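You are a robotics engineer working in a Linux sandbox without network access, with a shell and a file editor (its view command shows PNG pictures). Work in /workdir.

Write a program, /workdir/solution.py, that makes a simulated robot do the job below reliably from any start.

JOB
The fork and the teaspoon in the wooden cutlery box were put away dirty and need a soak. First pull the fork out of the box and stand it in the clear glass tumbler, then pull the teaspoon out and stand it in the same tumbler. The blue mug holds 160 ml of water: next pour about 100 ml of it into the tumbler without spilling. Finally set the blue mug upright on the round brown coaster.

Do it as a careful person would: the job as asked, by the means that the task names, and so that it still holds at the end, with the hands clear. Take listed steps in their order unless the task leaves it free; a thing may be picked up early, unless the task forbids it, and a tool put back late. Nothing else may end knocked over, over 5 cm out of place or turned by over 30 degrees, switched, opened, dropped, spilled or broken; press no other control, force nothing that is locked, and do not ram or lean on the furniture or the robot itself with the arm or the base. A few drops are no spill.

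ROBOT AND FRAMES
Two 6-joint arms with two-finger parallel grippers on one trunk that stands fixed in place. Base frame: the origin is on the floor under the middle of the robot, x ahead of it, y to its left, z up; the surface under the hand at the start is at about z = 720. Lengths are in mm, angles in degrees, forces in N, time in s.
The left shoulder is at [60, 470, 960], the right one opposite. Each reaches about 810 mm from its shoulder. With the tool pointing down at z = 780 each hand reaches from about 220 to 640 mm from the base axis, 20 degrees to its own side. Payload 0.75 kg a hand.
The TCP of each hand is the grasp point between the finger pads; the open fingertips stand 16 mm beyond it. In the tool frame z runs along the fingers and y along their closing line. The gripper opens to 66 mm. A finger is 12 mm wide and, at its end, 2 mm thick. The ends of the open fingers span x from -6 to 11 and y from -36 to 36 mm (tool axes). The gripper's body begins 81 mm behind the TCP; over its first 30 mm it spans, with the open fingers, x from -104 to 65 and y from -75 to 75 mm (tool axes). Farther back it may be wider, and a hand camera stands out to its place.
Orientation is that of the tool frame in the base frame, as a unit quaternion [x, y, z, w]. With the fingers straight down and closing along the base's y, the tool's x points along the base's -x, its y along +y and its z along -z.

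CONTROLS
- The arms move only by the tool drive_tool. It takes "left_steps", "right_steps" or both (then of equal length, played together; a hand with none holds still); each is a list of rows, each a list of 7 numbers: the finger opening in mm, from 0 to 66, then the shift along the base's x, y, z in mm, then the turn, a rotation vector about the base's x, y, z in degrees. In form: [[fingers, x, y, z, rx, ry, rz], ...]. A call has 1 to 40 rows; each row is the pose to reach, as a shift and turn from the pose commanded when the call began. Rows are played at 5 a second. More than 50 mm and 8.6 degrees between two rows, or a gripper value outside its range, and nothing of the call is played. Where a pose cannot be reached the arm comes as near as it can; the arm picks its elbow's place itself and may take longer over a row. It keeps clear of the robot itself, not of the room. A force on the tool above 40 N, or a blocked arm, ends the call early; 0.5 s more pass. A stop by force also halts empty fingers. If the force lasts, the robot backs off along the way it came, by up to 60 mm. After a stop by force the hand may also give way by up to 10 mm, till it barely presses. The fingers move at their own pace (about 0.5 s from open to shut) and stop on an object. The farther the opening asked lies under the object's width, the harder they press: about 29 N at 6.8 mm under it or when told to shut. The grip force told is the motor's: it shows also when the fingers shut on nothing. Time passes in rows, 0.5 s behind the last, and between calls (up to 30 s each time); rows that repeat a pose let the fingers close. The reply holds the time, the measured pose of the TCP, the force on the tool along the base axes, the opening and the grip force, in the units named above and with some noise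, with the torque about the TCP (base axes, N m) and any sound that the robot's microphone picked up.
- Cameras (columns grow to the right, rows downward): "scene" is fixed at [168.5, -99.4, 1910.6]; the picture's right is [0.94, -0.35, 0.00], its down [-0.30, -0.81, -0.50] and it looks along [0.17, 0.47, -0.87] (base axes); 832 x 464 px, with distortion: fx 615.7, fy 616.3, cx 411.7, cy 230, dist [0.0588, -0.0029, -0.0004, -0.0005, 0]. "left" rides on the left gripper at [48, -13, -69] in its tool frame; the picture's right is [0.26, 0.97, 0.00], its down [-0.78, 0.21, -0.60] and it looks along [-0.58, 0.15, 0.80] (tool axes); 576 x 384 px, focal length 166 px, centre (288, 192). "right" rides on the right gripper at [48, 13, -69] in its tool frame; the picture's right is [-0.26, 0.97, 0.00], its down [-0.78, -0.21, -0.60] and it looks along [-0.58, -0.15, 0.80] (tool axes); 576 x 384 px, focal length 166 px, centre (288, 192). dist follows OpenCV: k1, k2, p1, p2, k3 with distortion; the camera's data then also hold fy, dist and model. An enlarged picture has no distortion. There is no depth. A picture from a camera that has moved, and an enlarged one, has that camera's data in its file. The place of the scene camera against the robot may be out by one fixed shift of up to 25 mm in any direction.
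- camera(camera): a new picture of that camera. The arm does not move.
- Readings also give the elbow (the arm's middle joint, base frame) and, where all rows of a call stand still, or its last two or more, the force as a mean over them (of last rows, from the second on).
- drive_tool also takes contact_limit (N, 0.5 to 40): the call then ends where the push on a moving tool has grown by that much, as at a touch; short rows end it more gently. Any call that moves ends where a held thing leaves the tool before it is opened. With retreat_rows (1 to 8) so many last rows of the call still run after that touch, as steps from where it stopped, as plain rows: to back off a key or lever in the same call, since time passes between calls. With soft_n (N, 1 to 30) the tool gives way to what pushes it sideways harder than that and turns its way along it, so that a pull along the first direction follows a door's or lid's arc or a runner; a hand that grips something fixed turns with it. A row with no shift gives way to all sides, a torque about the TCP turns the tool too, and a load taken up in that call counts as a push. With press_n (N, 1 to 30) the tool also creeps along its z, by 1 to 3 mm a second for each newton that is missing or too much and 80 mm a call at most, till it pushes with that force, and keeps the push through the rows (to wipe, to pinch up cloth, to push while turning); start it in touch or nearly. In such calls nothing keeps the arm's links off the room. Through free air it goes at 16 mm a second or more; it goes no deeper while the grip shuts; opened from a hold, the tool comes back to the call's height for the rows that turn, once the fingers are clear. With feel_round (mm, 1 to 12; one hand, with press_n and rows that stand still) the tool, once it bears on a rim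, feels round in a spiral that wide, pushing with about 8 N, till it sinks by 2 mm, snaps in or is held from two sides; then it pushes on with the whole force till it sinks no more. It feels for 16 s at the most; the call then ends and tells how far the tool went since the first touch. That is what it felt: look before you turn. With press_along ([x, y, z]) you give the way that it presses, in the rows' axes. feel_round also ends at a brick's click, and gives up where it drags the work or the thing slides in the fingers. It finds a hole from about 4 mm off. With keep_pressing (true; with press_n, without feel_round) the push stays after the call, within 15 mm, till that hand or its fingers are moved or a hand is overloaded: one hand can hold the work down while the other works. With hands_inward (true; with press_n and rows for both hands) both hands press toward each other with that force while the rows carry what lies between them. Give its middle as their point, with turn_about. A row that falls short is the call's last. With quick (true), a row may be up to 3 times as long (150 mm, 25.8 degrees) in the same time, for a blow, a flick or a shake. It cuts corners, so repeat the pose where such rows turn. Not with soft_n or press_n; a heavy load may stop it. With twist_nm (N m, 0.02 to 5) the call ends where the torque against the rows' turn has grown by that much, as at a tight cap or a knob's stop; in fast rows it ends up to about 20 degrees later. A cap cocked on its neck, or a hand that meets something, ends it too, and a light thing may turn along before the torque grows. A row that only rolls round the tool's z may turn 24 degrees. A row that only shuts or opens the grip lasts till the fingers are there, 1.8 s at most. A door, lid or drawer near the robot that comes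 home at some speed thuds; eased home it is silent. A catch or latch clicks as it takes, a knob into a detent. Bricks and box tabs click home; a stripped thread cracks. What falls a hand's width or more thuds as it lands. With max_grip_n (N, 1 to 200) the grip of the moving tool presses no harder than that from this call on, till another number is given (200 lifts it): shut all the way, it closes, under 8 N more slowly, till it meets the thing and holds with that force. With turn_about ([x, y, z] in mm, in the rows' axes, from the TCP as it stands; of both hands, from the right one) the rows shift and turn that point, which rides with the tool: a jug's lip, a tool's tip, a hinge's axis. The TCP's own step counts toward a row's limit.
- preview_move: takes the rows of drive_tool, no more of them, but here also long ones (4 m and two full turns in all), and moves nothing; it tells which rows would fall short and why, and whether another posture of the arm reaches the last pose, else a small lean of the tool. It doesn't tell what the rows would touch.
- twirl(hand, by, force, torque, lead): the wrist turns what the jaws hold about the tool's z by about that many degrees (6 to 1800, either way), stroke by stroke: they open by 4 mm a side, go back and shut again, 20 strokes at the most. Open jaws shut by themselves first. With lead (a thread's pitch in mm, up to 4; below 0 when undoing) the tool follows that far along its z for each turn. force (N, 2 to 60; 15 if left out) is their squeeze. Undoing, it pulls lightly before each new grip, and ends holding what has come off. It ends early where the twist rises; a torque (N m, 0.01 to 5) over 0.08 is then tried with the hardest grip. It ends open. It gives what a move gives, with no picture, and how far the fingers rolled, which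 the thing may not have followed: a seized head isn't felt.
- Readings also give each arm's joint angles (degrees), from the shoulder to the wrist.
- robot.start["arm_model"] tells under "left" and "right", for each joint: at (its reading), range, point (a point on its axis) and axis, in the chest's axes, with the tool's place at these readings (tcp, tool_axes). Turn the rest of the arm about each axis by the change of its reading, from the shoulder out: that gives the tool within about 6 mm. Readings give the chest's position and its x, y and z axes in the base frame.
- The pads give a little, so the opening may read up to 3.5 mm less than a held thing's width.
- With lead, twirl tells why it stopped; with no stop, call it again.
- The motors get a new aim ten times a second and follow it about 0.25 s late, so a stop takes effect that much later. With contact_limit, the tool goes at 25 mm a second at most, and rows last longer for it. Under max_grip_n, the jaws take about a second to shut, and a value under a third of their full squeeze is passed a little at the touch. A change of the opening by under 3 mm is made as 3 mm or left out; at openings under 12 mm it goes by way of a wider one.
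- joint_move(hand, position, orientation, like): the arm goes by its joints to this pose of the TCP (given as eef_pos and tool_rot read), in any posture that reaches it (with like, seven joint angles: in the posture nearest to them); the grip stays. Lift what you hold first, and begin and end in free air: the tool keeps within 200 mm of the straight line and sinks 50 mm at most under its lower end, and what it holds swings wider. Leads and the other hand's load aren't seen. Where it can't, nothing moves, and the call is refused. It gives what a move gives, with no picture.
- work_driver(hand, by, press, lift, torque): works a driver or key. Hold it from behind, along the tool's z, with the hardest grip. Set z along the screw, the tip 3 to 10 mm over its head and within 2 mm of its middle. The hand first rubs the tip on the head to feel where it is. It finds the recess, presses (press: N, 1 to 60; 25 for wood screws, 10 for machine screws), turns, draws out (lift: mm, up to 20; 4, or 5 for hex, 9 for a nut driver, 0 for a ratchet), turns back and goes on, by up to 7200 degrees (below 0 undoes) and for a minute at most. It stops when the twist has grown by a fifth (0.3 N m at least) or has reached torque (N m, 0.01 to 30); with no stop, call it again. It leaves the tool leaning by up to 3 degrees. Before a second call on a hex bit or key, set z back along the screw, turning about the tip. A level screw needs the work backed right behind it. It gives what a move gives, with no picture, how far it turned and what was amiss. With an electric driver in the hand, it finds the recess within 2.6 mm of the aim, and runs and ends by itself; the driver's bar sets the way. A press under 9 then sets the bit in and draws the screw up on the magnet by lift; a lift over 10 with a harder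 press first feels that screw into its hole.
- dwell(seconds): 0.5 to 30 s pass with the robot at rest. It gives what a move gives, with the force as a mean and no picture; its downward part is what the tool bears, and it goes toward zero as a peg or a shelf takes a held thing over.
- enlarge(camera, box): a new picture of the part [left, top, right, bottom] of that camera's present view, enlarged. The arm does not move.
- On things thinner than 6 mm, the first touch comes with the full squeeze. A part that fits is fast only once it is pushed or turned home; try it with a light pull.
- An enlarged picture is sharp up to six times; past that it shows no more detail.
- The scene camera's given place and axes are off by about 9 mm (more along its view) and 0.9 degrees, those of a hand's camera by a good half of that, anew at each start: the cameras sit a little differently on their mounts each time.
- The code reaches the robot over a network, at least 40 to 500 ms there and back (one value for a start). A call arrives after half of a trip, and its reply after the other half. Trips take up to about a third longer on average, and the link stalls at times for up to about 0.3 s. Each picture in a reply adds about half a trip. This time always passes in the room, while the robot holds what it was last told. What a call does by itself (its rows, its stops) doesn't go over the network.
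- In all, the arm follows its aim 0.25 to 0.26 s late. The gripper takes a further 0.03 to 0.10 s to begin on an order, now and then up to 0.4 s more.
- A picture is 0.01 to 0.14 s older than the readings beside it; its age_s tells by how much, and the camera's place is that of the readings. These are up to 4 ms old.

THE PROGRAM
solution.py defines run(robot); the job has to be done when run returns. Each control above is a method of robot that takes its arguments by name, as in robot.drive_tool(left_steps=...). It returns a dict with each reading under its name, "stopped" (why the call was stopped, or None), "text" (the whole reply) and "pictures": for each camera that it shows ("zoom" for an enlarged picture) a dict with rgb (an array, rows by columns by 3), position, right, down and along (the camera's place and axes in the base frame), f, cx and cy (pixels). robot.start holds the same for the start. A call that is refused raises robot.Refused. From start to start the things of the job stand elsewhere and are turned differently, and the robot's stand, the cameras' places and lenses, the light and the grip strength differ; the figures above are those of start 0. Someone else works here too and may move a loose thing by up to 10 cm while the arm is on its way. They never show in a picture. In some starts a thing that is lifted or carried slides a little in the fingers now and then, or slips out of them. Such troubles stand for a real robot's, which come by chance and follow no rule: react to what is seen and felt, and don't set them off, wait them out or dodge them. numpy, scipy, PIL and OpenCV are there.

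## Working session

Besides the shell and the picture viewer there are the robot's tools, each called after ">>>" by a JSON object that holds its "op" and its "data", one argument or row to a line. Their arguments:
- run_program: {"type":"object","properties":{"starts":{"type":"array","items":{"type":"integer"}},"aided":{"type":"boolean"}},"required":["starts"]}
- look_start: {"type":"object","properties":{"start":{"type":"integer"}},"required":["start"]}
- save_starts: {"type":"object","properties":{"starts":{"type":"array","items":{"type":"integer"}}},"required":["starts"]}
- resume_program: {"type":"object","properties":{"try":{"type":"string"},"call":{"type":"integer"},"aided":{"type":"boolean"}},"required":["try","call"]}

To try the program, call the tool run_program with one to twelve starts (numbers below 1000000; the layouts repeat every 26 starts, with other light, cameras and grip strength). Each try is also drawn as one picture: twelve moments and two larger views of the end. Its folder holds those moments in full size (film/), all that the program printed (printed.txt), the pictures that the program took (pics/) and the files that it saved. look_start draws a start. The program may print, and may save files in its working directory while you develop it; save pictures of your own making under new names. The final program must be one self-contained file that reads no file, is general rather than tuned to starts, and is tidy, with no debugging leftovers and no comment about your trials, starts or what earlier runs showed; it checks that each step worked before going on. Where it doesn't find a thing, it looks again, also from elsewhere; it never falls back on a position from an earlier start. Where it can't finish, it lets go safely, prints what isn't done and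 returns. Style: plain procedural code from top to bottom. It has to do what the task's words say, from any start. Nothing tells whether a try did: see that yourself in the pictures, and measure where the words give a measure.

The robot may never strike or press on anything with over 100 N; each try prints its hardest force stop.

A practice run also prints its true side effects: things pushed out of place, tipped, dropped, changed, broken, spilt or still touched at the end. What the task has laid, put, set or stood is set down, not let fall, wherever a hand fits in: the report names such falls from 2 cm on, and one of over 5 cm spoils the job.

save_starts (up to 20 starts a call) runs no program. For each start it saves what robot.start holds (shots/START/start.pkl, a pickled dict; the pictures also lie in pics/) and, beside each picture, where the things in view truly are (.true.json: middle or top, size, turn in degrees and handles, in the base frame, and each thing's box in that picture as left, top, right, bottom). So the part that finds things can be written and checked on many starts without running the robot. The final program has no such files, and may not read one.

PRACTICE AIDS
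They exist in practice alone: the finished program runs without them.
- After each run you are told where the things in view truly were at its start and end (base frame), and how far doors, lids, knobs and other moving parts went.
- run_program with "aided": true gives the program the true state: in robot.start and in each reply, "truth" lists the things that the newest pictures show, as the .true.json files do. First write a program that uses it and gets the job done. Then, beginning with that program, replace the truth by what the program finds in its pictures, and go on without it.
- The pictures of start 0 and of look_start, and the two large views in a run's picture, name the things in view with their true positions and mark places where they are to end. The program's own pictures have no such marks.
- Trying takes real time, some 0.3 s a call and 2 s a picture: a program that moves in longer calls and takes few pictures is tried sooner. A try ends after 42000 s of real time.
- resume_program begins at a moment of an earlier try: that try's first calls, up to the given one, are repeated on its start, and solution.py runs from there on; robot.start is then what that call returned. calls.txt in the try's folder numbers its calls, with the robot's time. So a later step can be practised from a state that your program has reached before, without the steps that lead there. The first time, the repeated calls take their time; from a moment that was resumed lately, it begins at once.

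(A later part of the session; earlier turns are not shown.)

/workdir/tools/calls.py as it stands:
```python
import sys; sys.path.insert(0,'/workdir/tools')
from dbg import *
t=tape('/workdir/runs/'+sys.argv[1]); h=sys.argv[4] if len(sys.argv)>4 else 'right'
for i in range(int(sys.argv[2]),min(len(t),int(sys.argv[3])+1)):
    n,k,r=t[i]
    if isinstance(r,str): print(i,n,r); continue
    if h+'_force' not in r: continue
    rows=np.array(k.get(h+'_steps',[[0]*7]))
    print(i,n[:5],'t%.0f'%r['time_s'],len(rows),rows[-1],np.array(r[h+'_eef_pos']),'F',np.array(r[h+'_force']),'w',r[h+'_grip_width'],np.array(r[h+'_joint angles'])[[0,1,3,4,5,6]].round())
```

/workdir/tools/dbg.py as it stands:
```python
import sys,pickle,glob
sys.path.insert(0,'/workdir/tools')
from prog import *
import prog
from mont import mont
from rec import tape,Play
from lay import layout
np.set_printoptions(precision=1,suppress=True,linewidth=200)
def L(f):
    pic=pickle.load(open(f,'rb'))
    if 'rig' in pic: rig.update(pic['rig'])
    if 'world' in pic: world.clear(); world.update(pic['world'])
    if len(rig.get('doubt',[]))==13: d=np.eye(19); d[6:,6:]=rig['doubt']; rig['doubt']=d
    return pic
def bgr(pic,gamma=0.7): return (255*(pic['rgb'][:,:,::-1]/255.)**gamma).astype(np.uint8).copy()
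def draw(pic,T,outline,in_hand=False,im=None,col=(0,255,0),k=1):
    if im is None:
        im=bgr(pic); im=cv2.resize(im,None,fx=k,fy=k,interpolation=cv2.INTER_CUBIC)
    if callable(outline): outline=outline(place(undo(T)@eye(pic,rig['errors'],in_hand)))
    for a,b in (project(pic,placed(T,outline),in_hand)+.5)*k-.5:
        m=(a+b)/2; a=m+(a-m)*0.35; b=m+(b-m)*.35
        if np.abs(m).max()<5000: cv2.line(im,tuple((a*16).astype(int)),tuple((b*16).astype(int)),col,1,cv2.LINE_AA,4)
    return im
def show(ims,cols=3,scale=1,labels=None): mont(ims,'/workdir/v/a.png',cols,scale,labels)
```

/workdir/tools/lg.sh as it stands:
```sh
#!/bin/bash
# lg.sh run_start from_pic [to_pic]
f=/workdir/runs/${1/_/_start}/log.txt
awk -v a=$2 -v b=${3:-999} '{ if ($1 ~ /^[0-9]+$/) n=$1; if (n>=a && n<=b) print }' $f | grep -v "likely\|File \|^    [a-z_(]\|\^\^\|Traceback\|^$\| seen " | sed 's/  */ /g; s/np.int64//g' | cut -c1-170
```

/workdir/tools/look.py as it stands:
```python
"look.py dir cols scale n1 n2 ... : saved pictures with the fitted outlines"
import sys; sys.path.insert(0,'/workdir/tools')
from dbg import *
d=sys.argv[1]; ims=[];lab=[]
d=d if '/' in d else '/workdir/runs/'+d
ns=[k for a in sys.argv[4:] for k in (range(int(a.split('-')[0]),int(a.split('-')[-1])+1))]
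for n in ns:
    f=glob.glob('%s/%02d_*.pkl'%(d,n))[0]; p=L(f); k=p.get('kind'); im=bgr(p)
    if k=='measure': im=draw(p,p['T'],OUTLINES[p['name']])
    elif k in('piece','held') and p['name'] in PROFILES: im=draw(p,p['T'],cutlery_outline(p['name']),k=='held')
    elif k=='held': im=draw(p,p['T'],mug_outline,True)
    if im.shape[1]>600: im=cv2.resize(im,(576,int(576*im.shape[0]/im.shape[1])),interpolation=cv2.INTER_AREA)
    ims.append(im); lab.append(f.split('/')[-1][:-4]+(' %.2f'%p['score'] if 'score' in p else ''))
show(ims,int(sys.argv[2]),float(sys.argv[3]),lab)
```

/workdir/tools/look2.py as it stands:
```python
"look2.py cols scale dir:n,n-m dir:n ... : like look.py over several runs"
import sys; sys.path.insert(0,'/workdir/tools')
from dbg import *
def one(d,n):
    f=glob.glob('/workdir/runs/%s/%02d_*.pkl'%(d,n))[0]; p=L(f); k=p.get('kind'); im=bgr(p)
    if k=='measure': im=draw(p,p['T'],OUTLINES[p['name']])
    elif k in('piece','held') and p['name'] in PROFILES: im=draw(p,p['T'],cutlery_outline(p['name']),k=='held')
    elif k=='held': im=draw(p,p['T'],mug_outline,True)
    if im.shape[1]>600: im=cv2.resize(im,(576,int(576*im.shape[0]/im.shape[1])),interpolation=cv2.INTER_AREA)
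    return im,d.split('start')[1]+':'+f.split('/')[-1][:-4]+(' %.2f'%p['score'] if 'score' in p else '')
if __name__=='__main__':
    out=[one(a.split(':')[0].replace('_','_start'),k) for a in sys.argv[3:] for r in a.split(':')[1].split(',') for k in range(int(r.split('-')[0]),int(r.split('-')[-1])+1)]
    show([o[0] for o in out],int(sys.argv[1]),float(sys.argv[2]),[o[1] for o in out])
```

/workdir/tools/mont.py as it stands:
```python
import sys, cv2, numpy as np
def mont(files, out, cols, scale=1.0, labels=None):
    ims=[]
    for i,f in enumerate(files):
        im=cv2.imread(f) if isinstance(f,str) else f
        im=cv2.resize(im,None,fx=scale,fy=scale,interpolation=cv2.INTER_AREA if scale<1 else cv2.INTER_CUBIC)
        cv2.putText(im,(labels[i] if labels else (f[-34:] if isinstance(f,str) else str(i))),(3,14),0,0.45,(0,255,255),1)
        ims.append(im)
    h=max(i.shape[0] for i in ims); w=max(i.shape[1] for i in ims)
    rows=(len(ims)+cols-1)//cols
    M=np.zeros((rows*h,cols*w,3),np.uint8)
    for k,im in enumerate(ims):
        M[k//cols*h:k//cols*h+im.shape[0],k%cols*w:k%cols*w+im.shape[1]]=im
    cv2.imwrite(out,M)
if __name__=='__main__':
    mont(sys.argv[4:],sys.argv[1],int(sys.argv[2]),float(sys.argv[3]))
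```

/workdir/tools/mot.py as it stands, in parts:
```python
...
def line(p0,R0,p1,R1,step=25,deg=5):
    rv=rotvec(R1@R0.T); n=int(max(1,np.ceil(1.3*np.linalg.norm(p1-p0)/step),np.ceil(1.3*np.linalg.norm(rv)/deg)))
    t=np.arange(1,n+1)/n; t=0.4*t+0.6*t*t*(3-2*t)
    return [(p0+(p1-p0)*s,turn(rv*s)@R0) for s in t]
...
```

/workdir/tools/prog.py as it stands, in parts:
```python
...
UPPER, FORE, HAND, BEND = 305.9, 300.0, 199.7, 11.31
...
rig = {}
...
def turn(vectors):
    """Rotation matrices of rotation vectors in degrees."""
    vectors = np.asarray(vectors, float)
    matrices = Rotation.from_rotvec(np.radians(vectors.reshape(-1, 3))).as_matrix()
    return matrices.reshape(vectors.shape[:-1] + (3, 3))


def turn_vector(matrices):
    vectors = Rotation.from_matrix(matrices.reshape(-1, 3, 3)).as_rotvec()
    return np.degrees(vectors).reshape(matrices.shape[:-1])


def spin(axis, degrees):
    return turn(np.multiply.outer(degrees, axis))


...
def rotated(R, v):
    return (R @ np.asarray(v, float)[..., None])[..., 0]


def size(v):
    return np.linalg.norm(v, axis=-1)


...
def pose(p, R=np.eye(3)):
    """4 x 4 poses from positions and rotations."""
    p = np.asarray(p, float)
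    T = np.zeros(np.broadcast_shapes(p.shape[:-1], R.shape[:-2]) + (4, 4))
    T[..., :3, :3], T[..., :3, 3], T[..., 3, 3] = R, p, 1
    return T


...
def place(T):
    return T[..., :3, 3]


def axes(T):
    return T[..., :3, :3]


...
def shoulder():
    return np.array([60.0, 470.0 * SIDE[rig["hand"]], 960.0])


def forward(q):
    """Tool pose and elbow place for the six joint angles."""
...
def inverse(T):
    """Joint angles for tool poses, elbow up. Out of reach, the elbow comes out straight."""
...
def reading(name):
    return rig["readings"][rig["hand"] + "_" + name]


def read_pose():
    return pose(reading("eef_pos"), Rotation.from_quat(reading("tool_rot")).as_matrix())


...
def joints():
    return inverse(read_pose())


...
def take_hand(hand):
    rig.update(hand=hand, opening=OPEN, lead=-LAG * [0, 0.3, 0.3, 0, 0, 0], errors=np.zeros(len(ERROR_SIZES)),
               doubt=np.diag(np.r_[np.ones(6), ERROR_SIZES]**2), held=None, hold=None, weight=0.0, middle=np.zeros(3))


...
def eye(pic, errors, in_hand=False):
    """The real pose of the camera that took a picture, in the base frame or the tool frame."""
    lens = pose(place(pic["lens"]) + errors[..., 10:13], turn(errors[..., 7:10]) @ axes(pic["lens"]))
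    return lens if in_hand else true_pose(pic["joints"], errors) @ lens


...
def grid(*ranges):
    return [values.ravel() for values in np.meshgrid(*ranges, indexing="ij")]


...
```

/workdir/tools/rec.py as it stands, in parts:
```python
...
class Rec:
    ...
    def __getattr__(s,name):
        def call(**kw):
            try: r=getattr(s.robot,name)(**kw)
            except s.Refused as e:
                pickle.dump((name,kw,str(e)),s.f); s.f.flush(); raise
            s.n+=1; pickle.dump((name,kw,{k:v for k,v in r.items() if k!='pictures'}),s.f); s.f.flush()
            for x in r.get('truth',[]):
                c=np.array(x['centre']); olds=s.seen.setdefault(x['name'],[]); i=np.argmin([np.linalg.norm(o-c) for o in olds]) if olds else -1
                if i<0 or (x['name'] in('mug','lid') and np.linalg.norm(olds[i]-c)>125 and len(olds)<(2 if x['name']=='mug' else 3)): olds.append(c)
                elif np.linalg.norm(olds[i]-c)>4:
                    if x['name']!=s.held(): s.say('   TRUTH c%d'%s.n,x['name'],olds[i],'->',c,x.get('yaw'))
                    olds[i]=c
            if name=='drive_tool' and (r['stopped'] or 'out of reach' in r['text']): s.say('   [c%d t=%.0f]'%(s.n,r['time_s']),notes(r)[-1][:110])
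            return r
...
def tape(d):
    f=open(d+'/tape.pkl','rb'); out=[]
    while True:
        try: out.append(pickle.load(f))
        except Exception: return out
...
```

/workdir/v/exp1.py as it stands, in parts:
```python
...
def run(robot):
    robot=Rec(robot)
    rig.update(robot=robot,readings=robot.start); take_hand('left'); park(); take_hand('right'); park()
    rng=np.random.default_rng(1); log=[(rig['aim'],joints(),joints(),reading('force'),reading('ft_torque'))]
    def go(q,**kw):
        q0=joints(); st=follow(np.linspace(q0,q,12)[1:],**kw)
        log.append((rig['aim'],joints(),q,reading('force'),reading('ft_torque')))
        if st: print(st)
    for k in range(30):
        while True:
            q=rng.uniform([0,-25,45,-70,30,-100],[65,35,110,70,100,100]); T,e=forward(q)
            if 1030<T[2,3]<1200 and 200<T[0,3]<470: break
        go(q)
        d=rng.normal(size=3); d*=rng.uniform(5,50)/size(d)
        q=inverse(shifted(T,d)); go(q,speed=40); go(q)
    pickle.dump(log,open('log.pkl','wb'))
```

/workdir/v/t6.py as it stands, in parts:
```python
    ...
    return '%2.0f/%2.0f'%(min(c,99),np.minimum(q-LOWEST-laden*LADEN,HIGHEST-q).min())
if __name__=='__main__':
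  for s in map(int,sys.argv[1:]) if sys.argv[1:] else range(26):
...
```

```bash
cd /workdir && cat > v/t22.py <<'E'
import sys; sys.path.insert(0,'tools')
from dbg import *
def trace(d):
    t=tape(d); out=[]
    hand='left' if int(d.split('start')[1])%26==0 else 'right'; take_hand(hand)
    rig['readings']=t[0]; cmd=read_pose(); qprev=joints(); mug=False
    log=open(d+'/log.txt').read(); import re
    m=re.search(r'c(\d+) t\d+ held mug',log); c0=int(m[1]) if m else 9999
    m=re.search(r'c(\d+) t\d+ snap set',log); c1=int(m[1])-3 if m else 9999
    for n,(name,kw,r) in enumerate(t[1:],1):
        if name!='drive_tool' or hand+'_steps' not in kw: continue
        rows=np.array(kw[hand+'_steps']); T=pose(place(cmd)+rows[:,1:4],turn(rows[:,4:])@axes(cmd))
        rig['readings']=r; qc=inverse(T); q=joints()
        if r['stopped'] or 'out of reach' in r['text']: break
        cmd=T[-1]; out.append((n,q,qc[-1]-q,q-qprev,c0<n<c1,np.array(reading('force')),np.array(reading('ft_torque')),qc)); qprev=q
    return out
def torques(q,F,M):
    J=forward(q+np.vstack([np.zeros(6),np.degrees(0.001)*np.eye(6)]))[0]
    return (place(J[1:])-place(J[0]))@F+np.radians(turn_vector(axes(J[1:])@axes(J[0]).T))/0.001@M
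if __name__=='__main__':
  import matplotlib; matplotlib.use('Agg'); import matplotlib.pyplot as plt
  ds=['031_start%d'%s for s in (27,29,50,40,34,51)]
  fig,ax=plt.subplots(4,len(ds),figsize=(19,11),sharex='row',sharey='row')
  for k,d in enumerate(ds):
    for n,q,off,dq,mug,F,M,qc in trace('runs/'+d):
        T,el=forward(q); r=size((place(T)-axes(T)[:,2]*130-shoulder())[:2]); r3=r-size((el-shoulder())[:2])*np.sign(q[1]+BEND)
        c='r' if mug else 'b'; tau=torques(q,F,M)
        ax[0,k].plot(r,off[1],c+'.'); ax[1,k].plot(r3,off[2],c+'.'); ax[2,k].plot(off[1],tau[1],c+'.'); ax[3,k].plot(off[2],tau[2],c+'.')
    ax[0,k].set_title(d)
  [a.grid() for a in ax.ravel()]; plt.tight_layout(); plt.savefig('v/a.png',dpi=85)
E
python3 v/t22.py 2>&1 | tail -3
```

```text
    import matplotlib; matplotlib.use('Agg'); import matplotlib.pyplot as plt
    ^^^^^^^^^^^^^^^^^
ModuleNotFoundError: No module named 'matplotlib'
```

```bash
cd /workdir && cat > tools/plot.py <<'E'
import cv2,numpy as np
def scatter(pts,xr,yr,gx,gy,w=300,h=240):
    im=np.full((h,w,3),255,np.uint8); f=lambda x,y:(int((x-xr[0])/(xr[1]-xr[0])*w),int(h-(y-yr[0])/(yr[1]-yr[0])*h))
    for x in np.arange(np.ceil(xr[0]/gx)*gx,xr[1],gx): cv2.line(im,f(x,yr[0]),f(x,yr[1]),(215,)*3); cv2.putText(im,'%g'%x,(f(x,0)[0],h-3),0,.35,(0,0,0))
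    for y in np.arange(np.ceil(yr[0]/gy)*gy,yr[1],gy): cv2.line(im,f(xr[0],y),f(xr[1],y),(215,)*3); cv2.putText(im,'%g'%y,(1,f(0,y)[1]),0,.35,(0,0,0))
    for x,y,c in pts: cv2.circle(im,f(x,y),2,c,-1)
    im[:,-1]=0; im[-1]=0
    return im
E
python3 - <<'E'
s=open('/workdir/v/t22.py').read(); s=s[:s.index("  import matplotlib")]+'''  from plot import scatter
  ds=['031_start%d'%s for s in (27,29,50,40,34,51)]; ims=[[],[],[],[]]
  for k,d in enumerate(ds):
    P=[[],[],[],[]]
    for n,q,off,dq,mug,F,M,qc in trace('runs/'+d):
        T,el=forward(q); r=size((place(T)-axes(T)[:,2]*130-shoulder())[:2]); r3=r-size((el-shoulder())[:2])*np.sign(q[1]+BEND)
        c=(0,0,255) if mug else (255,0,0); tau=torques(q,F,M)
        P[0].append((r,off[1],c)); P[1].append((r3,off[2],c)); P[2].append((off[1],tau[1],c)); P[3].append((off[2],tau[2],c))
    ims[0].append(scatter(P[0],(100,680),(-8,2),100,1)); ims[1].append(scatter(P[1],(0,400),(-4,2),100,1)); ims[2].append(scatter(P[2],(-8,2),(-12,16),1,4)); ims[3].append(scatter(P[3],(-4,2),(-6,8),1,2))
  show(sum(ims,[]),6,1)
'''
open('/workdir/v/t22.py','w').write(s)
E
python3 v/t22.py 2>&1 | tail -3
```

```text
(no output)
```

View /workdir/v/a.png

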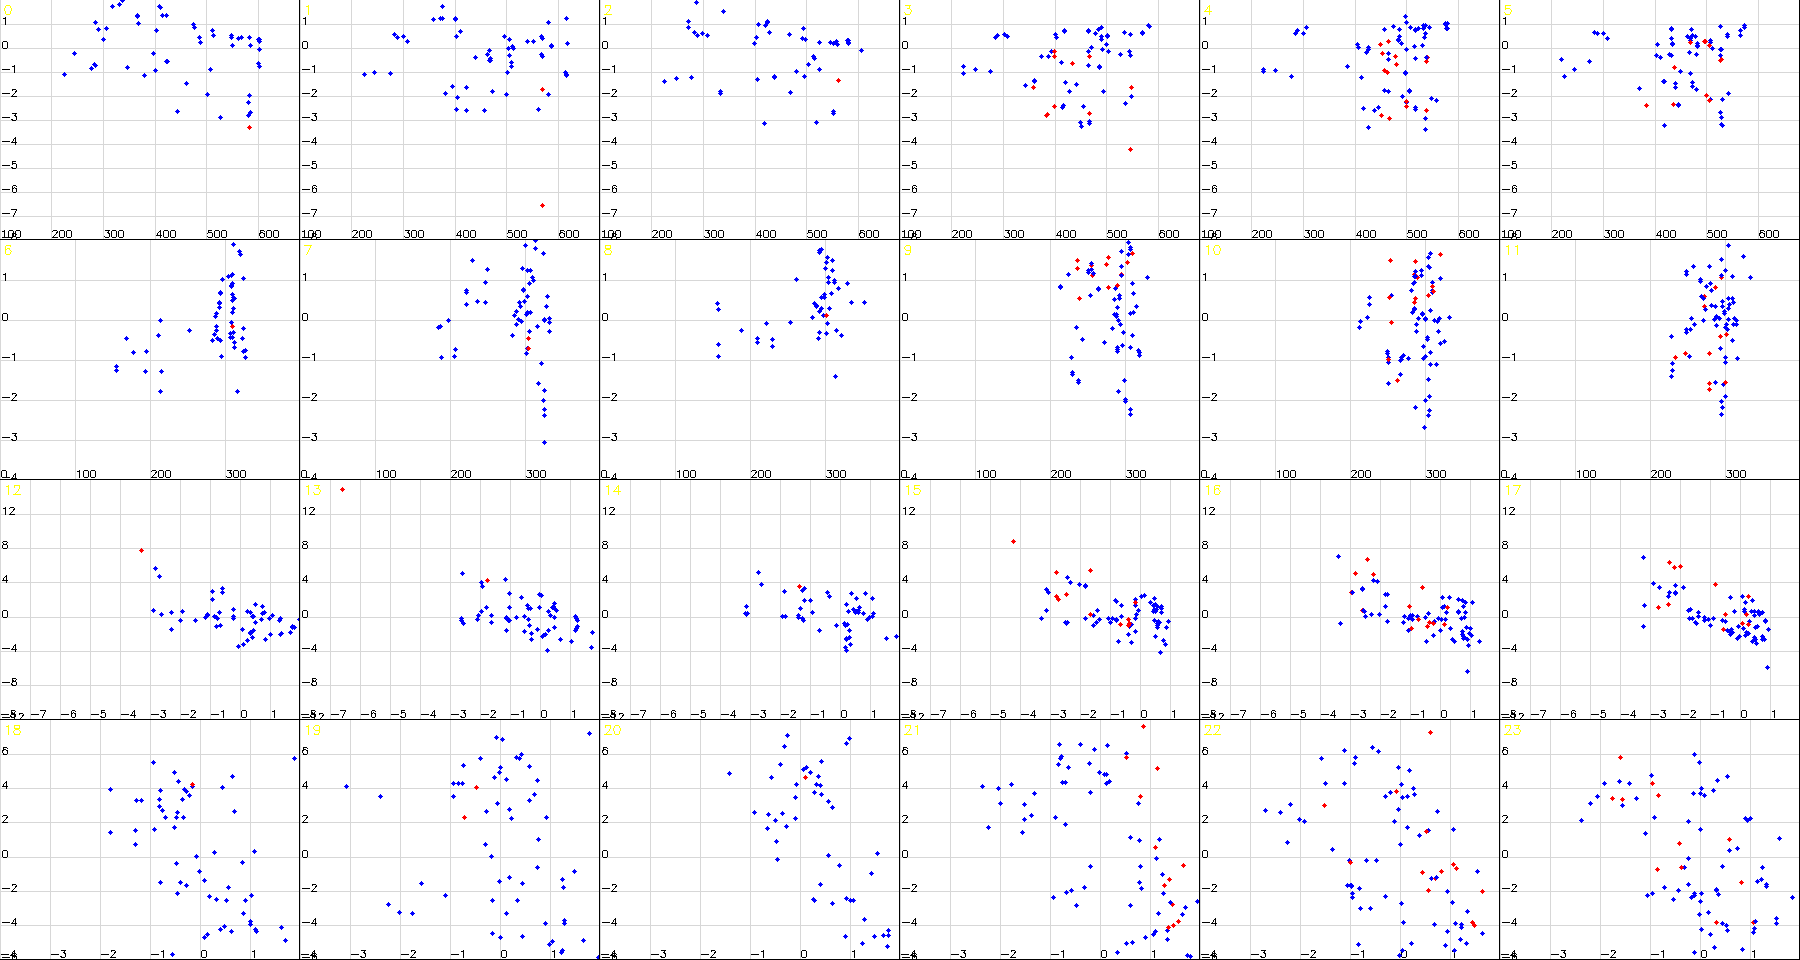

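```bash
cd /workdir
for s in 26 34 40 51 29; do echo == $s; tools/lg.sh 031_$s 42 | grep "grasp\|held\|water\|pour\|off\|TRUTH" | grep -v snap | cut -d' ' -f2,5- | sed 's/moved.*//' | tr '\n' '|' | sed 's/held mug/H/g; s/water/W/g'; echo; done; tools/lg.sh 031_37 1 | cut -c1-90; python3 tools/look2.py 3 1 031_30:43,44 031_37:14,15,16 031_50:19,20,23,24
```

```text
== 26
50 W 50.0 0.055 tilt 0.0 ml 163 w 65.5|52 grasp mug [ 42.8 7.1 141.4 -1.8 31.9 13.2] slant -0 around -62 [ 1. -35.3 75. ]|52 H 0.75 [ -0.8 -35.7 72.6] |53 W 49.25 0.060 tilt 2.0 ml 161 w 3.8|53 H 0.79 [ -0.5 -34.8 73.8] |54 W 49.0 0.062 tilt 2.3 ml 160 w 3.8|55 H 0.78 [ -1.9 -33.5 72.9] |56 W 49.75 0.060 tilt 32.1 ml 162 w 3.8|56 pour 50.0 [[-4.0, 1.0, 134.0, -38.0, 75.0, -121.0], [8.0, 22.0, 124.0, -45.0, 99.0, -107.0]]|56 H 0.72 [ -3.7 -33.6 72.7] |57 W 45.25 0.031 tilt 45.0 ml 146 w 3.8|57 H 0.80 [ -1.9 -34.4 73.5] |58 W 22.0 0.020 tilt 43.7 ml 64 w 3.8|58 poured 74.79959604459087 {'full': 163.4299145874806, 'poured': 99.44003359627663}|61 H 0.67 [ -0.6 -34.7 73.8] |62 W 22.75 0.034 tilt 0.8 ml 61 w 3.8|65 W 24.0 0.032 tilt 0.0 ml 66 w 66.1|65 off 3.773881326017409|
== 34
42 W 49.0 0.054 tilt 0.0 ml 160 w 66.0|44 grasp mug [58.8 42.4 78.3 20.2 66.6 63.2] slant 20 around -44 [-29.4 34.3 74.4]|44 H 0.90 [-27.3 37. 70.1] |45 W 49.25 0.068 tilt 1.6 ml 161 w 7.5|45 H 0.92 [-26.5 33.8 71.9] |46 W 49.5 0.070 tilt 0.7 ml 162 w 7.3|50 H 0.90 [-25.8 34.7 72.5] |51 W 51.0 0.059 tilt 30.9 ml 167 w 7.3|51 pour 330.0 [[28.0, 32.0, 89.0, 50.0, 75.0, 126.0], [21.0, 48.0, 76.0, 68.0, 99.0, 129.0]]|51 H 0.89 [-26.2 34.9 72.6] |52 W 51.0 0.040 tilt 44.6 ml 167 w 7.3|52 H 0.87 [-25.6 35.3 71.9] |53 W 19.25 0.030 tilt 44.2 ml 56 w 7.0|53 poured 75.59685149229023 {'full': 159.67290505673395, 'poured': 103.1900492602399}|56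 H 0.90 [-25.4 35.5 72.8] |57 W 19.5 0.027 tilt 1.6 ml 49 w 7.0|60 W 22.5 0.051 tilt 0.0 ml 60 w 66.0|60 off 3.137072245746408|
== 40
42 W 49.75 0.061 tilt 0.0 ml 162 w 66.1|44 grasp mug [ 71.9 46. 70.6 -15. 49. -136.5] slant 20 around 64 [-29.4 -34.3 74.4]|TRUTH [243. 78. 767.] -> [244. 84. 768.] -119.0|44 H 0.72 [-27.3 -36.3 73.8] |45 W 49.5 0.049 tilt 1.7 ml 162 w 6.4|45 H 0.78 [-26.9 -33.9 76.3] |46 W 49.25 0.059 tilt 1.3 ml 161 w 6.4|47 H 0.80 [-25.3 -34.7 77.8] |48 W 50.0 0.070 tilt 30.8 ml 163 w 6.4|48 pour 120.0 [[64.0, 20.0, 106.0, -51.0, 72.0, -124.0], [73.0, 37.0, 95.0, -65.0, 98.0, -124.0]]|48 H 0.82 [-25.4 -35.9 77.7] |49 W 48.0 0.047 tilt 44.0 ml 156 w 6.4|49 H 0.80 [-25.3 -36.8 77. ] |50 W 20.5 0.060 tilt 43.6 ml 60 w 6.1|50 poured 74.99890990651572 {'full': 162.49066220479392, 'poured': 102.9614491539767}|53 H 0.87 [-18. -35.4 81.7] |54 W 21.0 0.046 tilt 4.9 ml 54 w 5.8|57 W 23.0 0.046 tilt 0.0 ml 62 w 65.5|57 off 4.375246705091029|
== 51
42 W 48.75 0.060 tilt 0.0 ml 159 w 65.5|44 grasp mug [ 56.9 30.3 99.5 4.9 51.1 -44.8] slant -0 around 88 [ 1. -35.3 75. ]|44 H 0.78 [ -1.8 -35.9 74.1] |45 W 49.5 0.090 tilt 2.8 ml 162 w 3.7|45 H 0.78 [ -1.5 -35.8 74.8] |46 W 49.25 0.090 tilt 2.8 ml 161 w 3.7|47 H 0.81 [ -1.2 -35.2 74.5] |48 W 49.5 0.088 tilt 31.6 ml 162 w 3.7|48 pour 290.0 [[30.0, 34.0, 82.0, 53.0, 68.0, -7.0], [20.0, 41.0, 87.0, 81.0, 83.0, -32.0]]|48 H 0.83 [ -1.3 -35.1 74.4] |49 W 45.75 0.058 tilt 44.8 ml 147 w 3.7|50 H 0.82 [ -1. -35.3 74.5] |51 W 19.0 0.055 tilt 44.0 ml 56 w 3.6|51 poured 75.79923064053162 {'full': 158.73365267404728, 'poured': 103.12315017302967}|55 H 0.77 [ -1.4 -34.9 74.3] |56 W 22.25 0.038 tilt 0.4 ml 59 w 3.6|59 W 23.5 0.047 tilt 0.0 ml 64 w 65.6|59 off 2.882349199409897|
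== 29
42 W 50.25 0.062 tilt 0.0 ml 164 w 66.0|44 grasp mug [ 63.3 48.7 70.1 25.8 27.4 135.6] slant 36 around -98 [-53.2 33.5 65.2]|44 H 0.83 [-46.8 34.9 68.4] |45 W 48.0 0.043 tilt 2.9 ml 156 w 8.8|45 H 0.84 [-45.9 35.1 71.3] |46 W 48.0 0.044 tilt 2.6 ml 156 w 8.6|47 H 0.86 [-22.2 35.9 85.7] |48 W 48.75 0.033 tilt 35.9 ml 159 w 5.3|48 pour 170.0 [[71.0, 26.0, 95.0, -46.0, 76.0, 14.0], [82.0, 35.0, 98.0, -67.0, 90.0, 41.0]]|48 H 0.89 [-20.3 39.2 83.4] |49 W 48.5 0.021 tilt 42.6 ml 158 w 5.1|TRUTH [ 266. -129. 791.] -> [ 265. -115. 787.] -24.0|49 H 0.90 [-18.2 42.7 81.8] |50 W 28.75 0.065 tilt 41.3 ml 85 w 4.8|50 poured 74.60248007236609 {'full': 164.3691669701673, 'poured': 79.79843948709318}|52 H 0.90 [-18.2 43.2 82. ] |53 W 28.75 0.060 tilt 41.0 ml 84 w 4.8|53 H 0.90 [-17.5 43.3 82.3] |54 W 18.0 0.052 tilt 44.0 ml 53 w 4.8|54 poured 77.12767513647944 {'full': 164.3691669701673, 'poured': 111.46067228479936}|57 H 0.88 [-19.4 38.2 85.1] |58 W 24.0 0.016 tilt 3.3 ml 66 w 4.2|61 W 20.5 0.035 tilt 0.0 ml 53 w 66.0|61 off 4.362487410971139|
 1 c26 t43 hand [0.9599999785423279, 0.8899999856948853, 0.6000000238418579]
 8 c29 t51 measure box 0.69 [ 550.7 -295.9 720. ] moved [ 24.7 -21.9 -0. ] [ 0. 0. -2.8] [
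 9 c32 t58 measure box 0.74 [ 542. -310.6 720. ] moved [ -8. -15. 0.] [ 0. 0. -3.5] [ 0.1 
 10 c35 t64 measure box 0.70 [ 542.2 -312.5 720. ] moved [ 0.4 -1.9 0. ] [-0. 0. -0.] [ 0.
 11 c38 t71 measure box 0.69 [ 539.2 -309.9 720. ] moved [-3.3 2.2 0. ] [ 0. 0.1 -0.6] [ 0
 12 c41 t80 measure coaster 0.74 [ 399. -233. 722.5] moved [-1. -1. 2.5] [-0.4 -0.5 0. ] 
 13 c44 t86 measure mug 0.86 [257. -15.8 724.8] moved [-5. -5.8 4.8] [ 0.3 -0.1 0. ] 
 14 c47 t93 measure tumbler 0.22 [ 503.7 -307.2 721.3] moved [31.7 2.8 1.3] [-0.5 -0.1 0. 
 15 c52 t100 measure tumbler 0.20 [ 498.6 -301.5 721.3] moved [-3.4 2.5 1.3] [ 0.5 0.1 -0.
 16 c57 t107 measure tumbler 0.17 [ 485.7 -383. 720.5] moved [7.7 5. 0.5] [ 0.1 -0. 0. ] 
 17 c62 t114 measure tumbler 0.11 [ 468.4 -392.3 720.6] moved [ 20.4 -22.3 0.6] [-0. 0.2 0
 18 c67 t119 measure tumbler 0.07 [ 432.1 -470.8 721.7] moved [ 8.1 -16.8 1.7] [ 0.1 -0.7 
 19 c72 t126 measure tumbler 0.10 [ 373.5 -504.3 719.6] moved [-8.5 -2.3 -0.4] [-0.3 -0.5 
 20 c77 t132 measure tumbler 0.09 [ 476.9 -418.5 719.5] moved [-7.1 11.5 -0.5] [-0.1 -0.2 
 21 c82 t138 measure tumbler 0.08 [ 454.7 -479.6 718.8] moved [ -5.3 -13.6 -1.2] [ 0.2 0.1
<run_path>.Trouble: the tumbler was not found
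cpu 11
```

View /workdir/v/a.png

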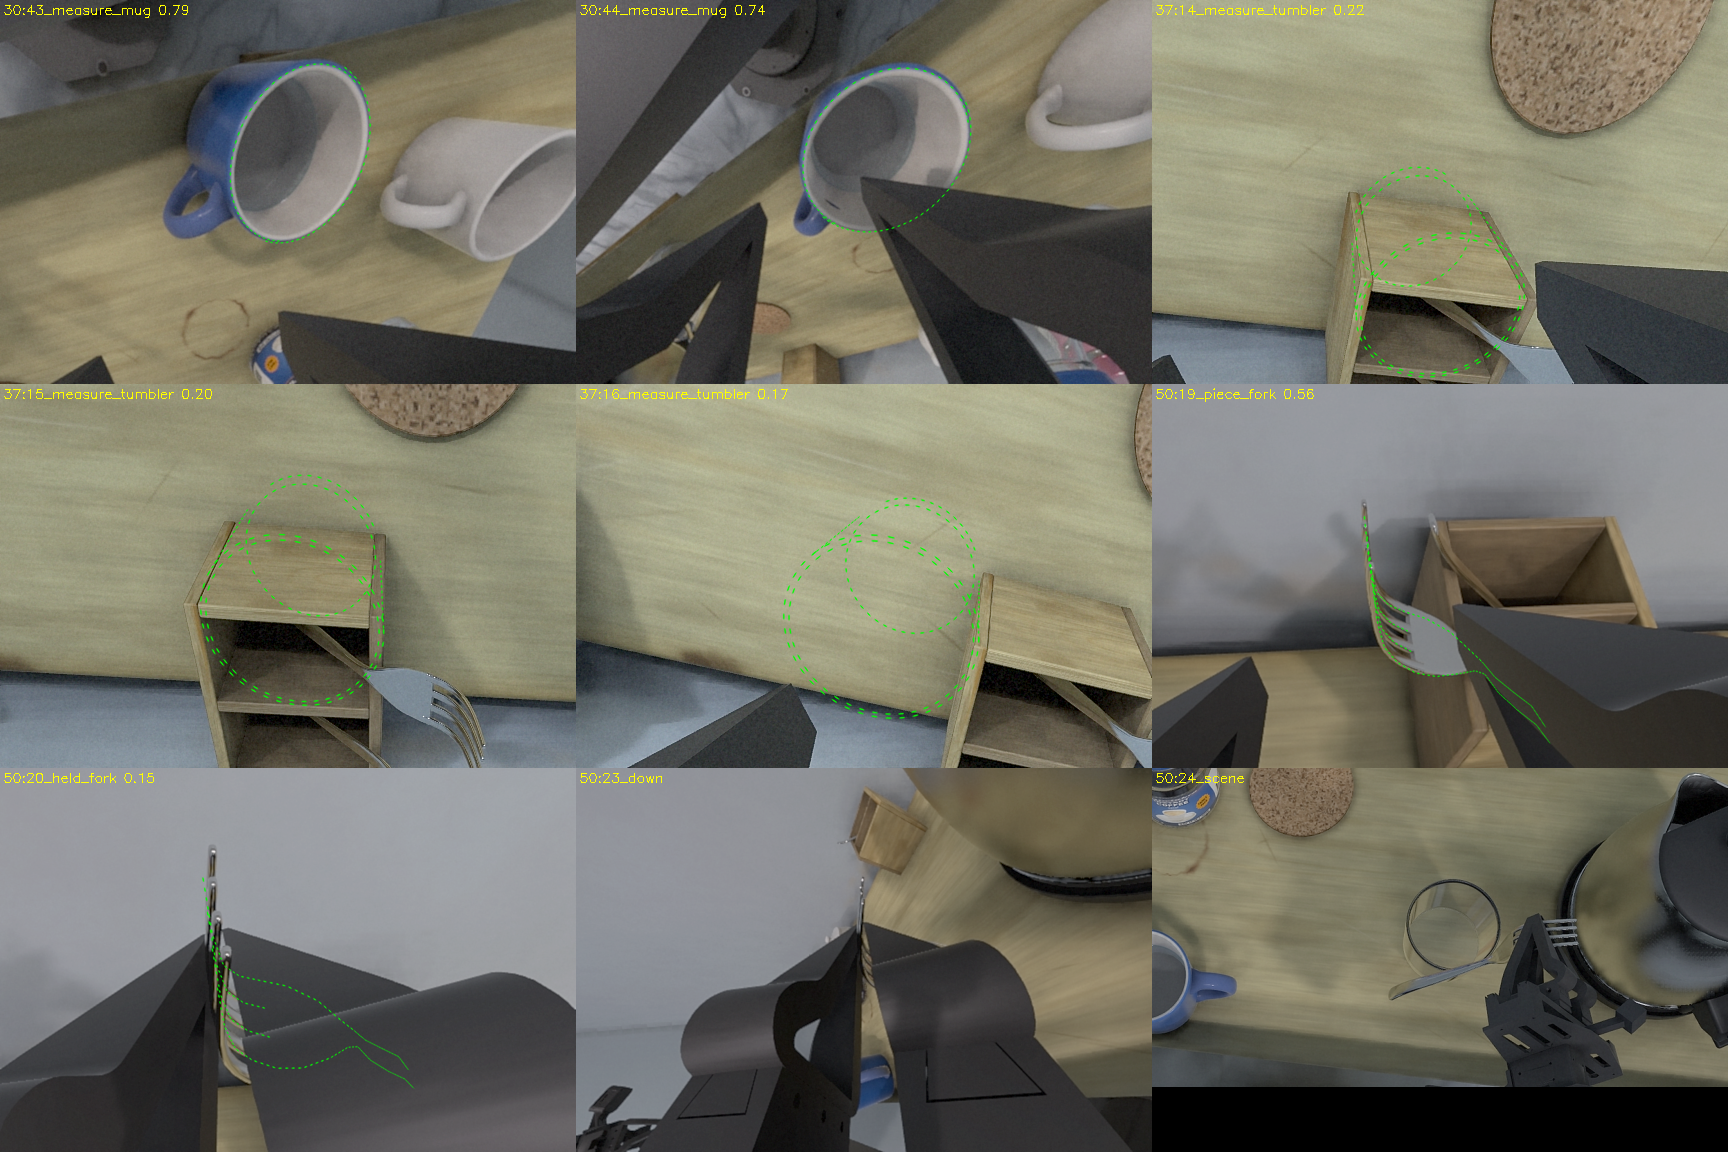

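```bash
cd /workdir && cat > v/t23.py <<'E'
import sys,re; sys.path.insert(0,'v')
from t22 import *
from scipy.optimize import least_squares
from plot import scatter
ds=['031_start%d'%s for s in (27,29,50,40,34,51,30)]+['029_start%d'%s for s in (1,2,5,8,11)]
def lev(q):
    T,el=forward(q); c=place(T)-axes(T)[...,2]*130-shoulder(); u=rotated(spin(Z,q[...,0]),X); r=(c*u).sum(-1); e=((el-shoulder())*u).sum(-1)
    return r,e
P2=[];P3=[];rows=[]
for d in ds:
    tr=trace('runs/'+d); q=np.array([t[1] for t in tr]); C=forward(np.array([t[7][-1] for t in tr]))[0]; mug=np.array([t[4] for t in tr])
    D=[]
    for t in tr:
        c=t[7]; dd=np.zeros(6)
        for j in range(6):
            s=c[:,j]; 
            up=s[-1]-s.min()>5 and s[-1]>=s[s.argmin():].max()-0.02; dn=s.max()-s[-1]>5 and s[-1]<=s[s.argmax():].min()+0.02
            dd[j]=int(up)-int(dn)
        D.append(dd)
    D=np.array(D); r,e=lev(q)
    def offs(x): return inverse(pose(place(C)+x[:3],axes(C)@turn(x[3:6])))-q
    def res(x):
        o=offs(x)-D*x[6:12]; g=(r+0.8*e)/600; o[:,1]+=g*x[12]-D[:,1]*g*x[13]; o[:,2]+=x[14]*(r-e)/300
        return np.r_[o[(D!=0)&~mug[:,None]],x[:3]/20,x[3:6]/3]
    s=least_squares(res,np.zeros(15),loss='soft_l1',f_scale=.3); x=s.x; o=offs(x)
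    print(d[4:],np.round(x[:3]),np.round(x[6:],2).tolist(),'rms %.2f'%np.std(s.fun))
    for i in range(len(q)):
        if D[i,1]: P2.append((r[i]+.8*e[i],o[i,1],(0,0,255) if mug[i] else (255,0,0)))
        if D[i,2]: P3.append((r[i]-e[i],o[i,2],(0,0,255) if mug[i] else (255,0,0)))
show([scatter(P2,(100,900),(-7,3),100,1,600,400),scatter(P3,(100,400),(-4,3),100,1,600,400)],2,1)
E
python3 v/t23.py 2>&1 | tail -14; python3 tools/calls.py 031_start50 67 70; python3 tools/calls.py 029_start5 57 62
```

```text
start27 [-1. -1.  7.] [0.18, 0.45, 0.51, 0.28, 0.33, 0.16, 1.32, 0.78, 0.48] rms 0.21
start29 [-1. -0.  7.] [0.15, 0.58, 0.53, 0.3, 0.33, 0.16, 1.42, 0.61, 0.4] rms 0.17
start50 [0. 0. 8.] [0.18, 0.79, 0.53, 0.19, 0.23, 0.18, 1.31, 0.48, 0.5] rms 0.22
start40 [ 0. -0.  6.] [0.15, 0.52, 0.48, 0.23, 0.16, 0.18, 1.36, 0.67, 0.4] rms 0.16
start34 [-0.  0.  7.] [0.16, 0.63, 0.41, 0.26, 0.27, 0.2, 1.4, 0.59, 0.39] rms 0.21
start51 [0. 0. 7.] [0.17, 0.48, 0.39, 0.27, 0.27, 0.14, 1.3, 0.58, 0.5] rms 0.20
start30 [0. 0. 3.] [0.15, 0.37, 0.48, 0.19, 0.2, 0.23, 1.33, 0.85, 0.48] rms 0.18
start1 [-0. -0.  8.] [0.24, 0.63, 0.43, 0.35, 0.28, 0.28, 1.38, 0.62, 0.45] rms 0.21
start2 [0. 1. 3.] [0.09, 0.36, 0.46, 0.23, 0.27, 0.14, 1.23, 0.69, 0.45] rms 0.17
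start5 [-0. -0.  8.] [0.16, 0.33, 0.38, 0.15, 0.15, 0.17, 1.41, 0.82, 0.42] rms 0.19
start8 [-1. -1.  5.] [0.15, 0.7, 0.39, 0.18, 0.25, 0.13, 1.39, 0.55, 0.34] rms 0.16
start11 [2. 0. 2.] [0.16, 0.58, 0.48, 0.25, 0.21, 0.24, 1.37, 0.53, 0.42] rms 0.17
67 drive t116 12 [ 42.   49.2 -10.4 -32.8   0.1  -0.1  -0.3] [ 609.7 -107.5  853.9] F [-17.1 -15.7   5.3] w 41.9 [  45.   52.   64.  -69.   46. -100.]
68 drive t117 4 [42.  -4.4  0.5 -6.1 -0.7  0.3  0.4] [ 609.  -108.2  850.9] F [4.6 3.4 3.3] w 41.9 [  45.   53.   64.  -69.   46. -100.]
69 drive t119 3 [0. 0. 0. 0. 0. 0. 0.] [ 609.9 -108.6  851.8] F [2.4 2.2 5.2] w 4.2 [  45.   53.   64.  -70.   46. -101.]
70 drive t122 14 [  0.  -41.5  14.3 122.7   2.2 -19.1  -1.4] [568.7 -91.3 945.1] F [ 7.9  8.  -6.4] w 3.2 [ 52.  43.  75. -89.  56. -81.]
57 drive t122 13 [ 42.   59.6   4.4 -21.9  -0.5  -0.7   0.1] [591.6 -34.7 866.8] F [-14.  -13.4   5.5] w 41.9 [ 50.  54.  64. -86.  40.  86.]
58 drive t123 4 [42.  -1.4  1.5 -1.4 -0.3 -0.5 -0. ] [592.9 -33.9 864. ] F [ -8.  -10.4   4.8] w 41.9 [ 50.  55.  63. -86.  40.  86.]
59 drive t125 4 [42.  -1.6 -0.4 16.8  0.7 -0.8  0.1] [591.2 -34.6 862.1] F [13.  13.2 -6.5] w 41.9 [ 50.  55.  63. -87.  40.  86.]
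60 drive t127 4 [42.   2.3 -2.5  1.4  0.3  0.5 -0.1] [590.6 -36.5 859.1] F [ 8.3 11.3 -7. ] w 41.9 [ 50.  55.  64. -87.  40.  86.]
61 drive t129 3 [0. 0. 0. 0. 0. 0. 0.] [591.8 -37.6 860.7] F [10.4 12.  -2.3] w 3.2 [ 50.  55.  64. -87.  40.  86.]
62 drive t132 14 [  0.  -50.9  14.  106.    3.6 -17.6   0.2] [545.  -20.2 962.8] F [12.6 16.5 -7.3] w 2.2 [  56.   45.   74. -106.   52.  103.]
```

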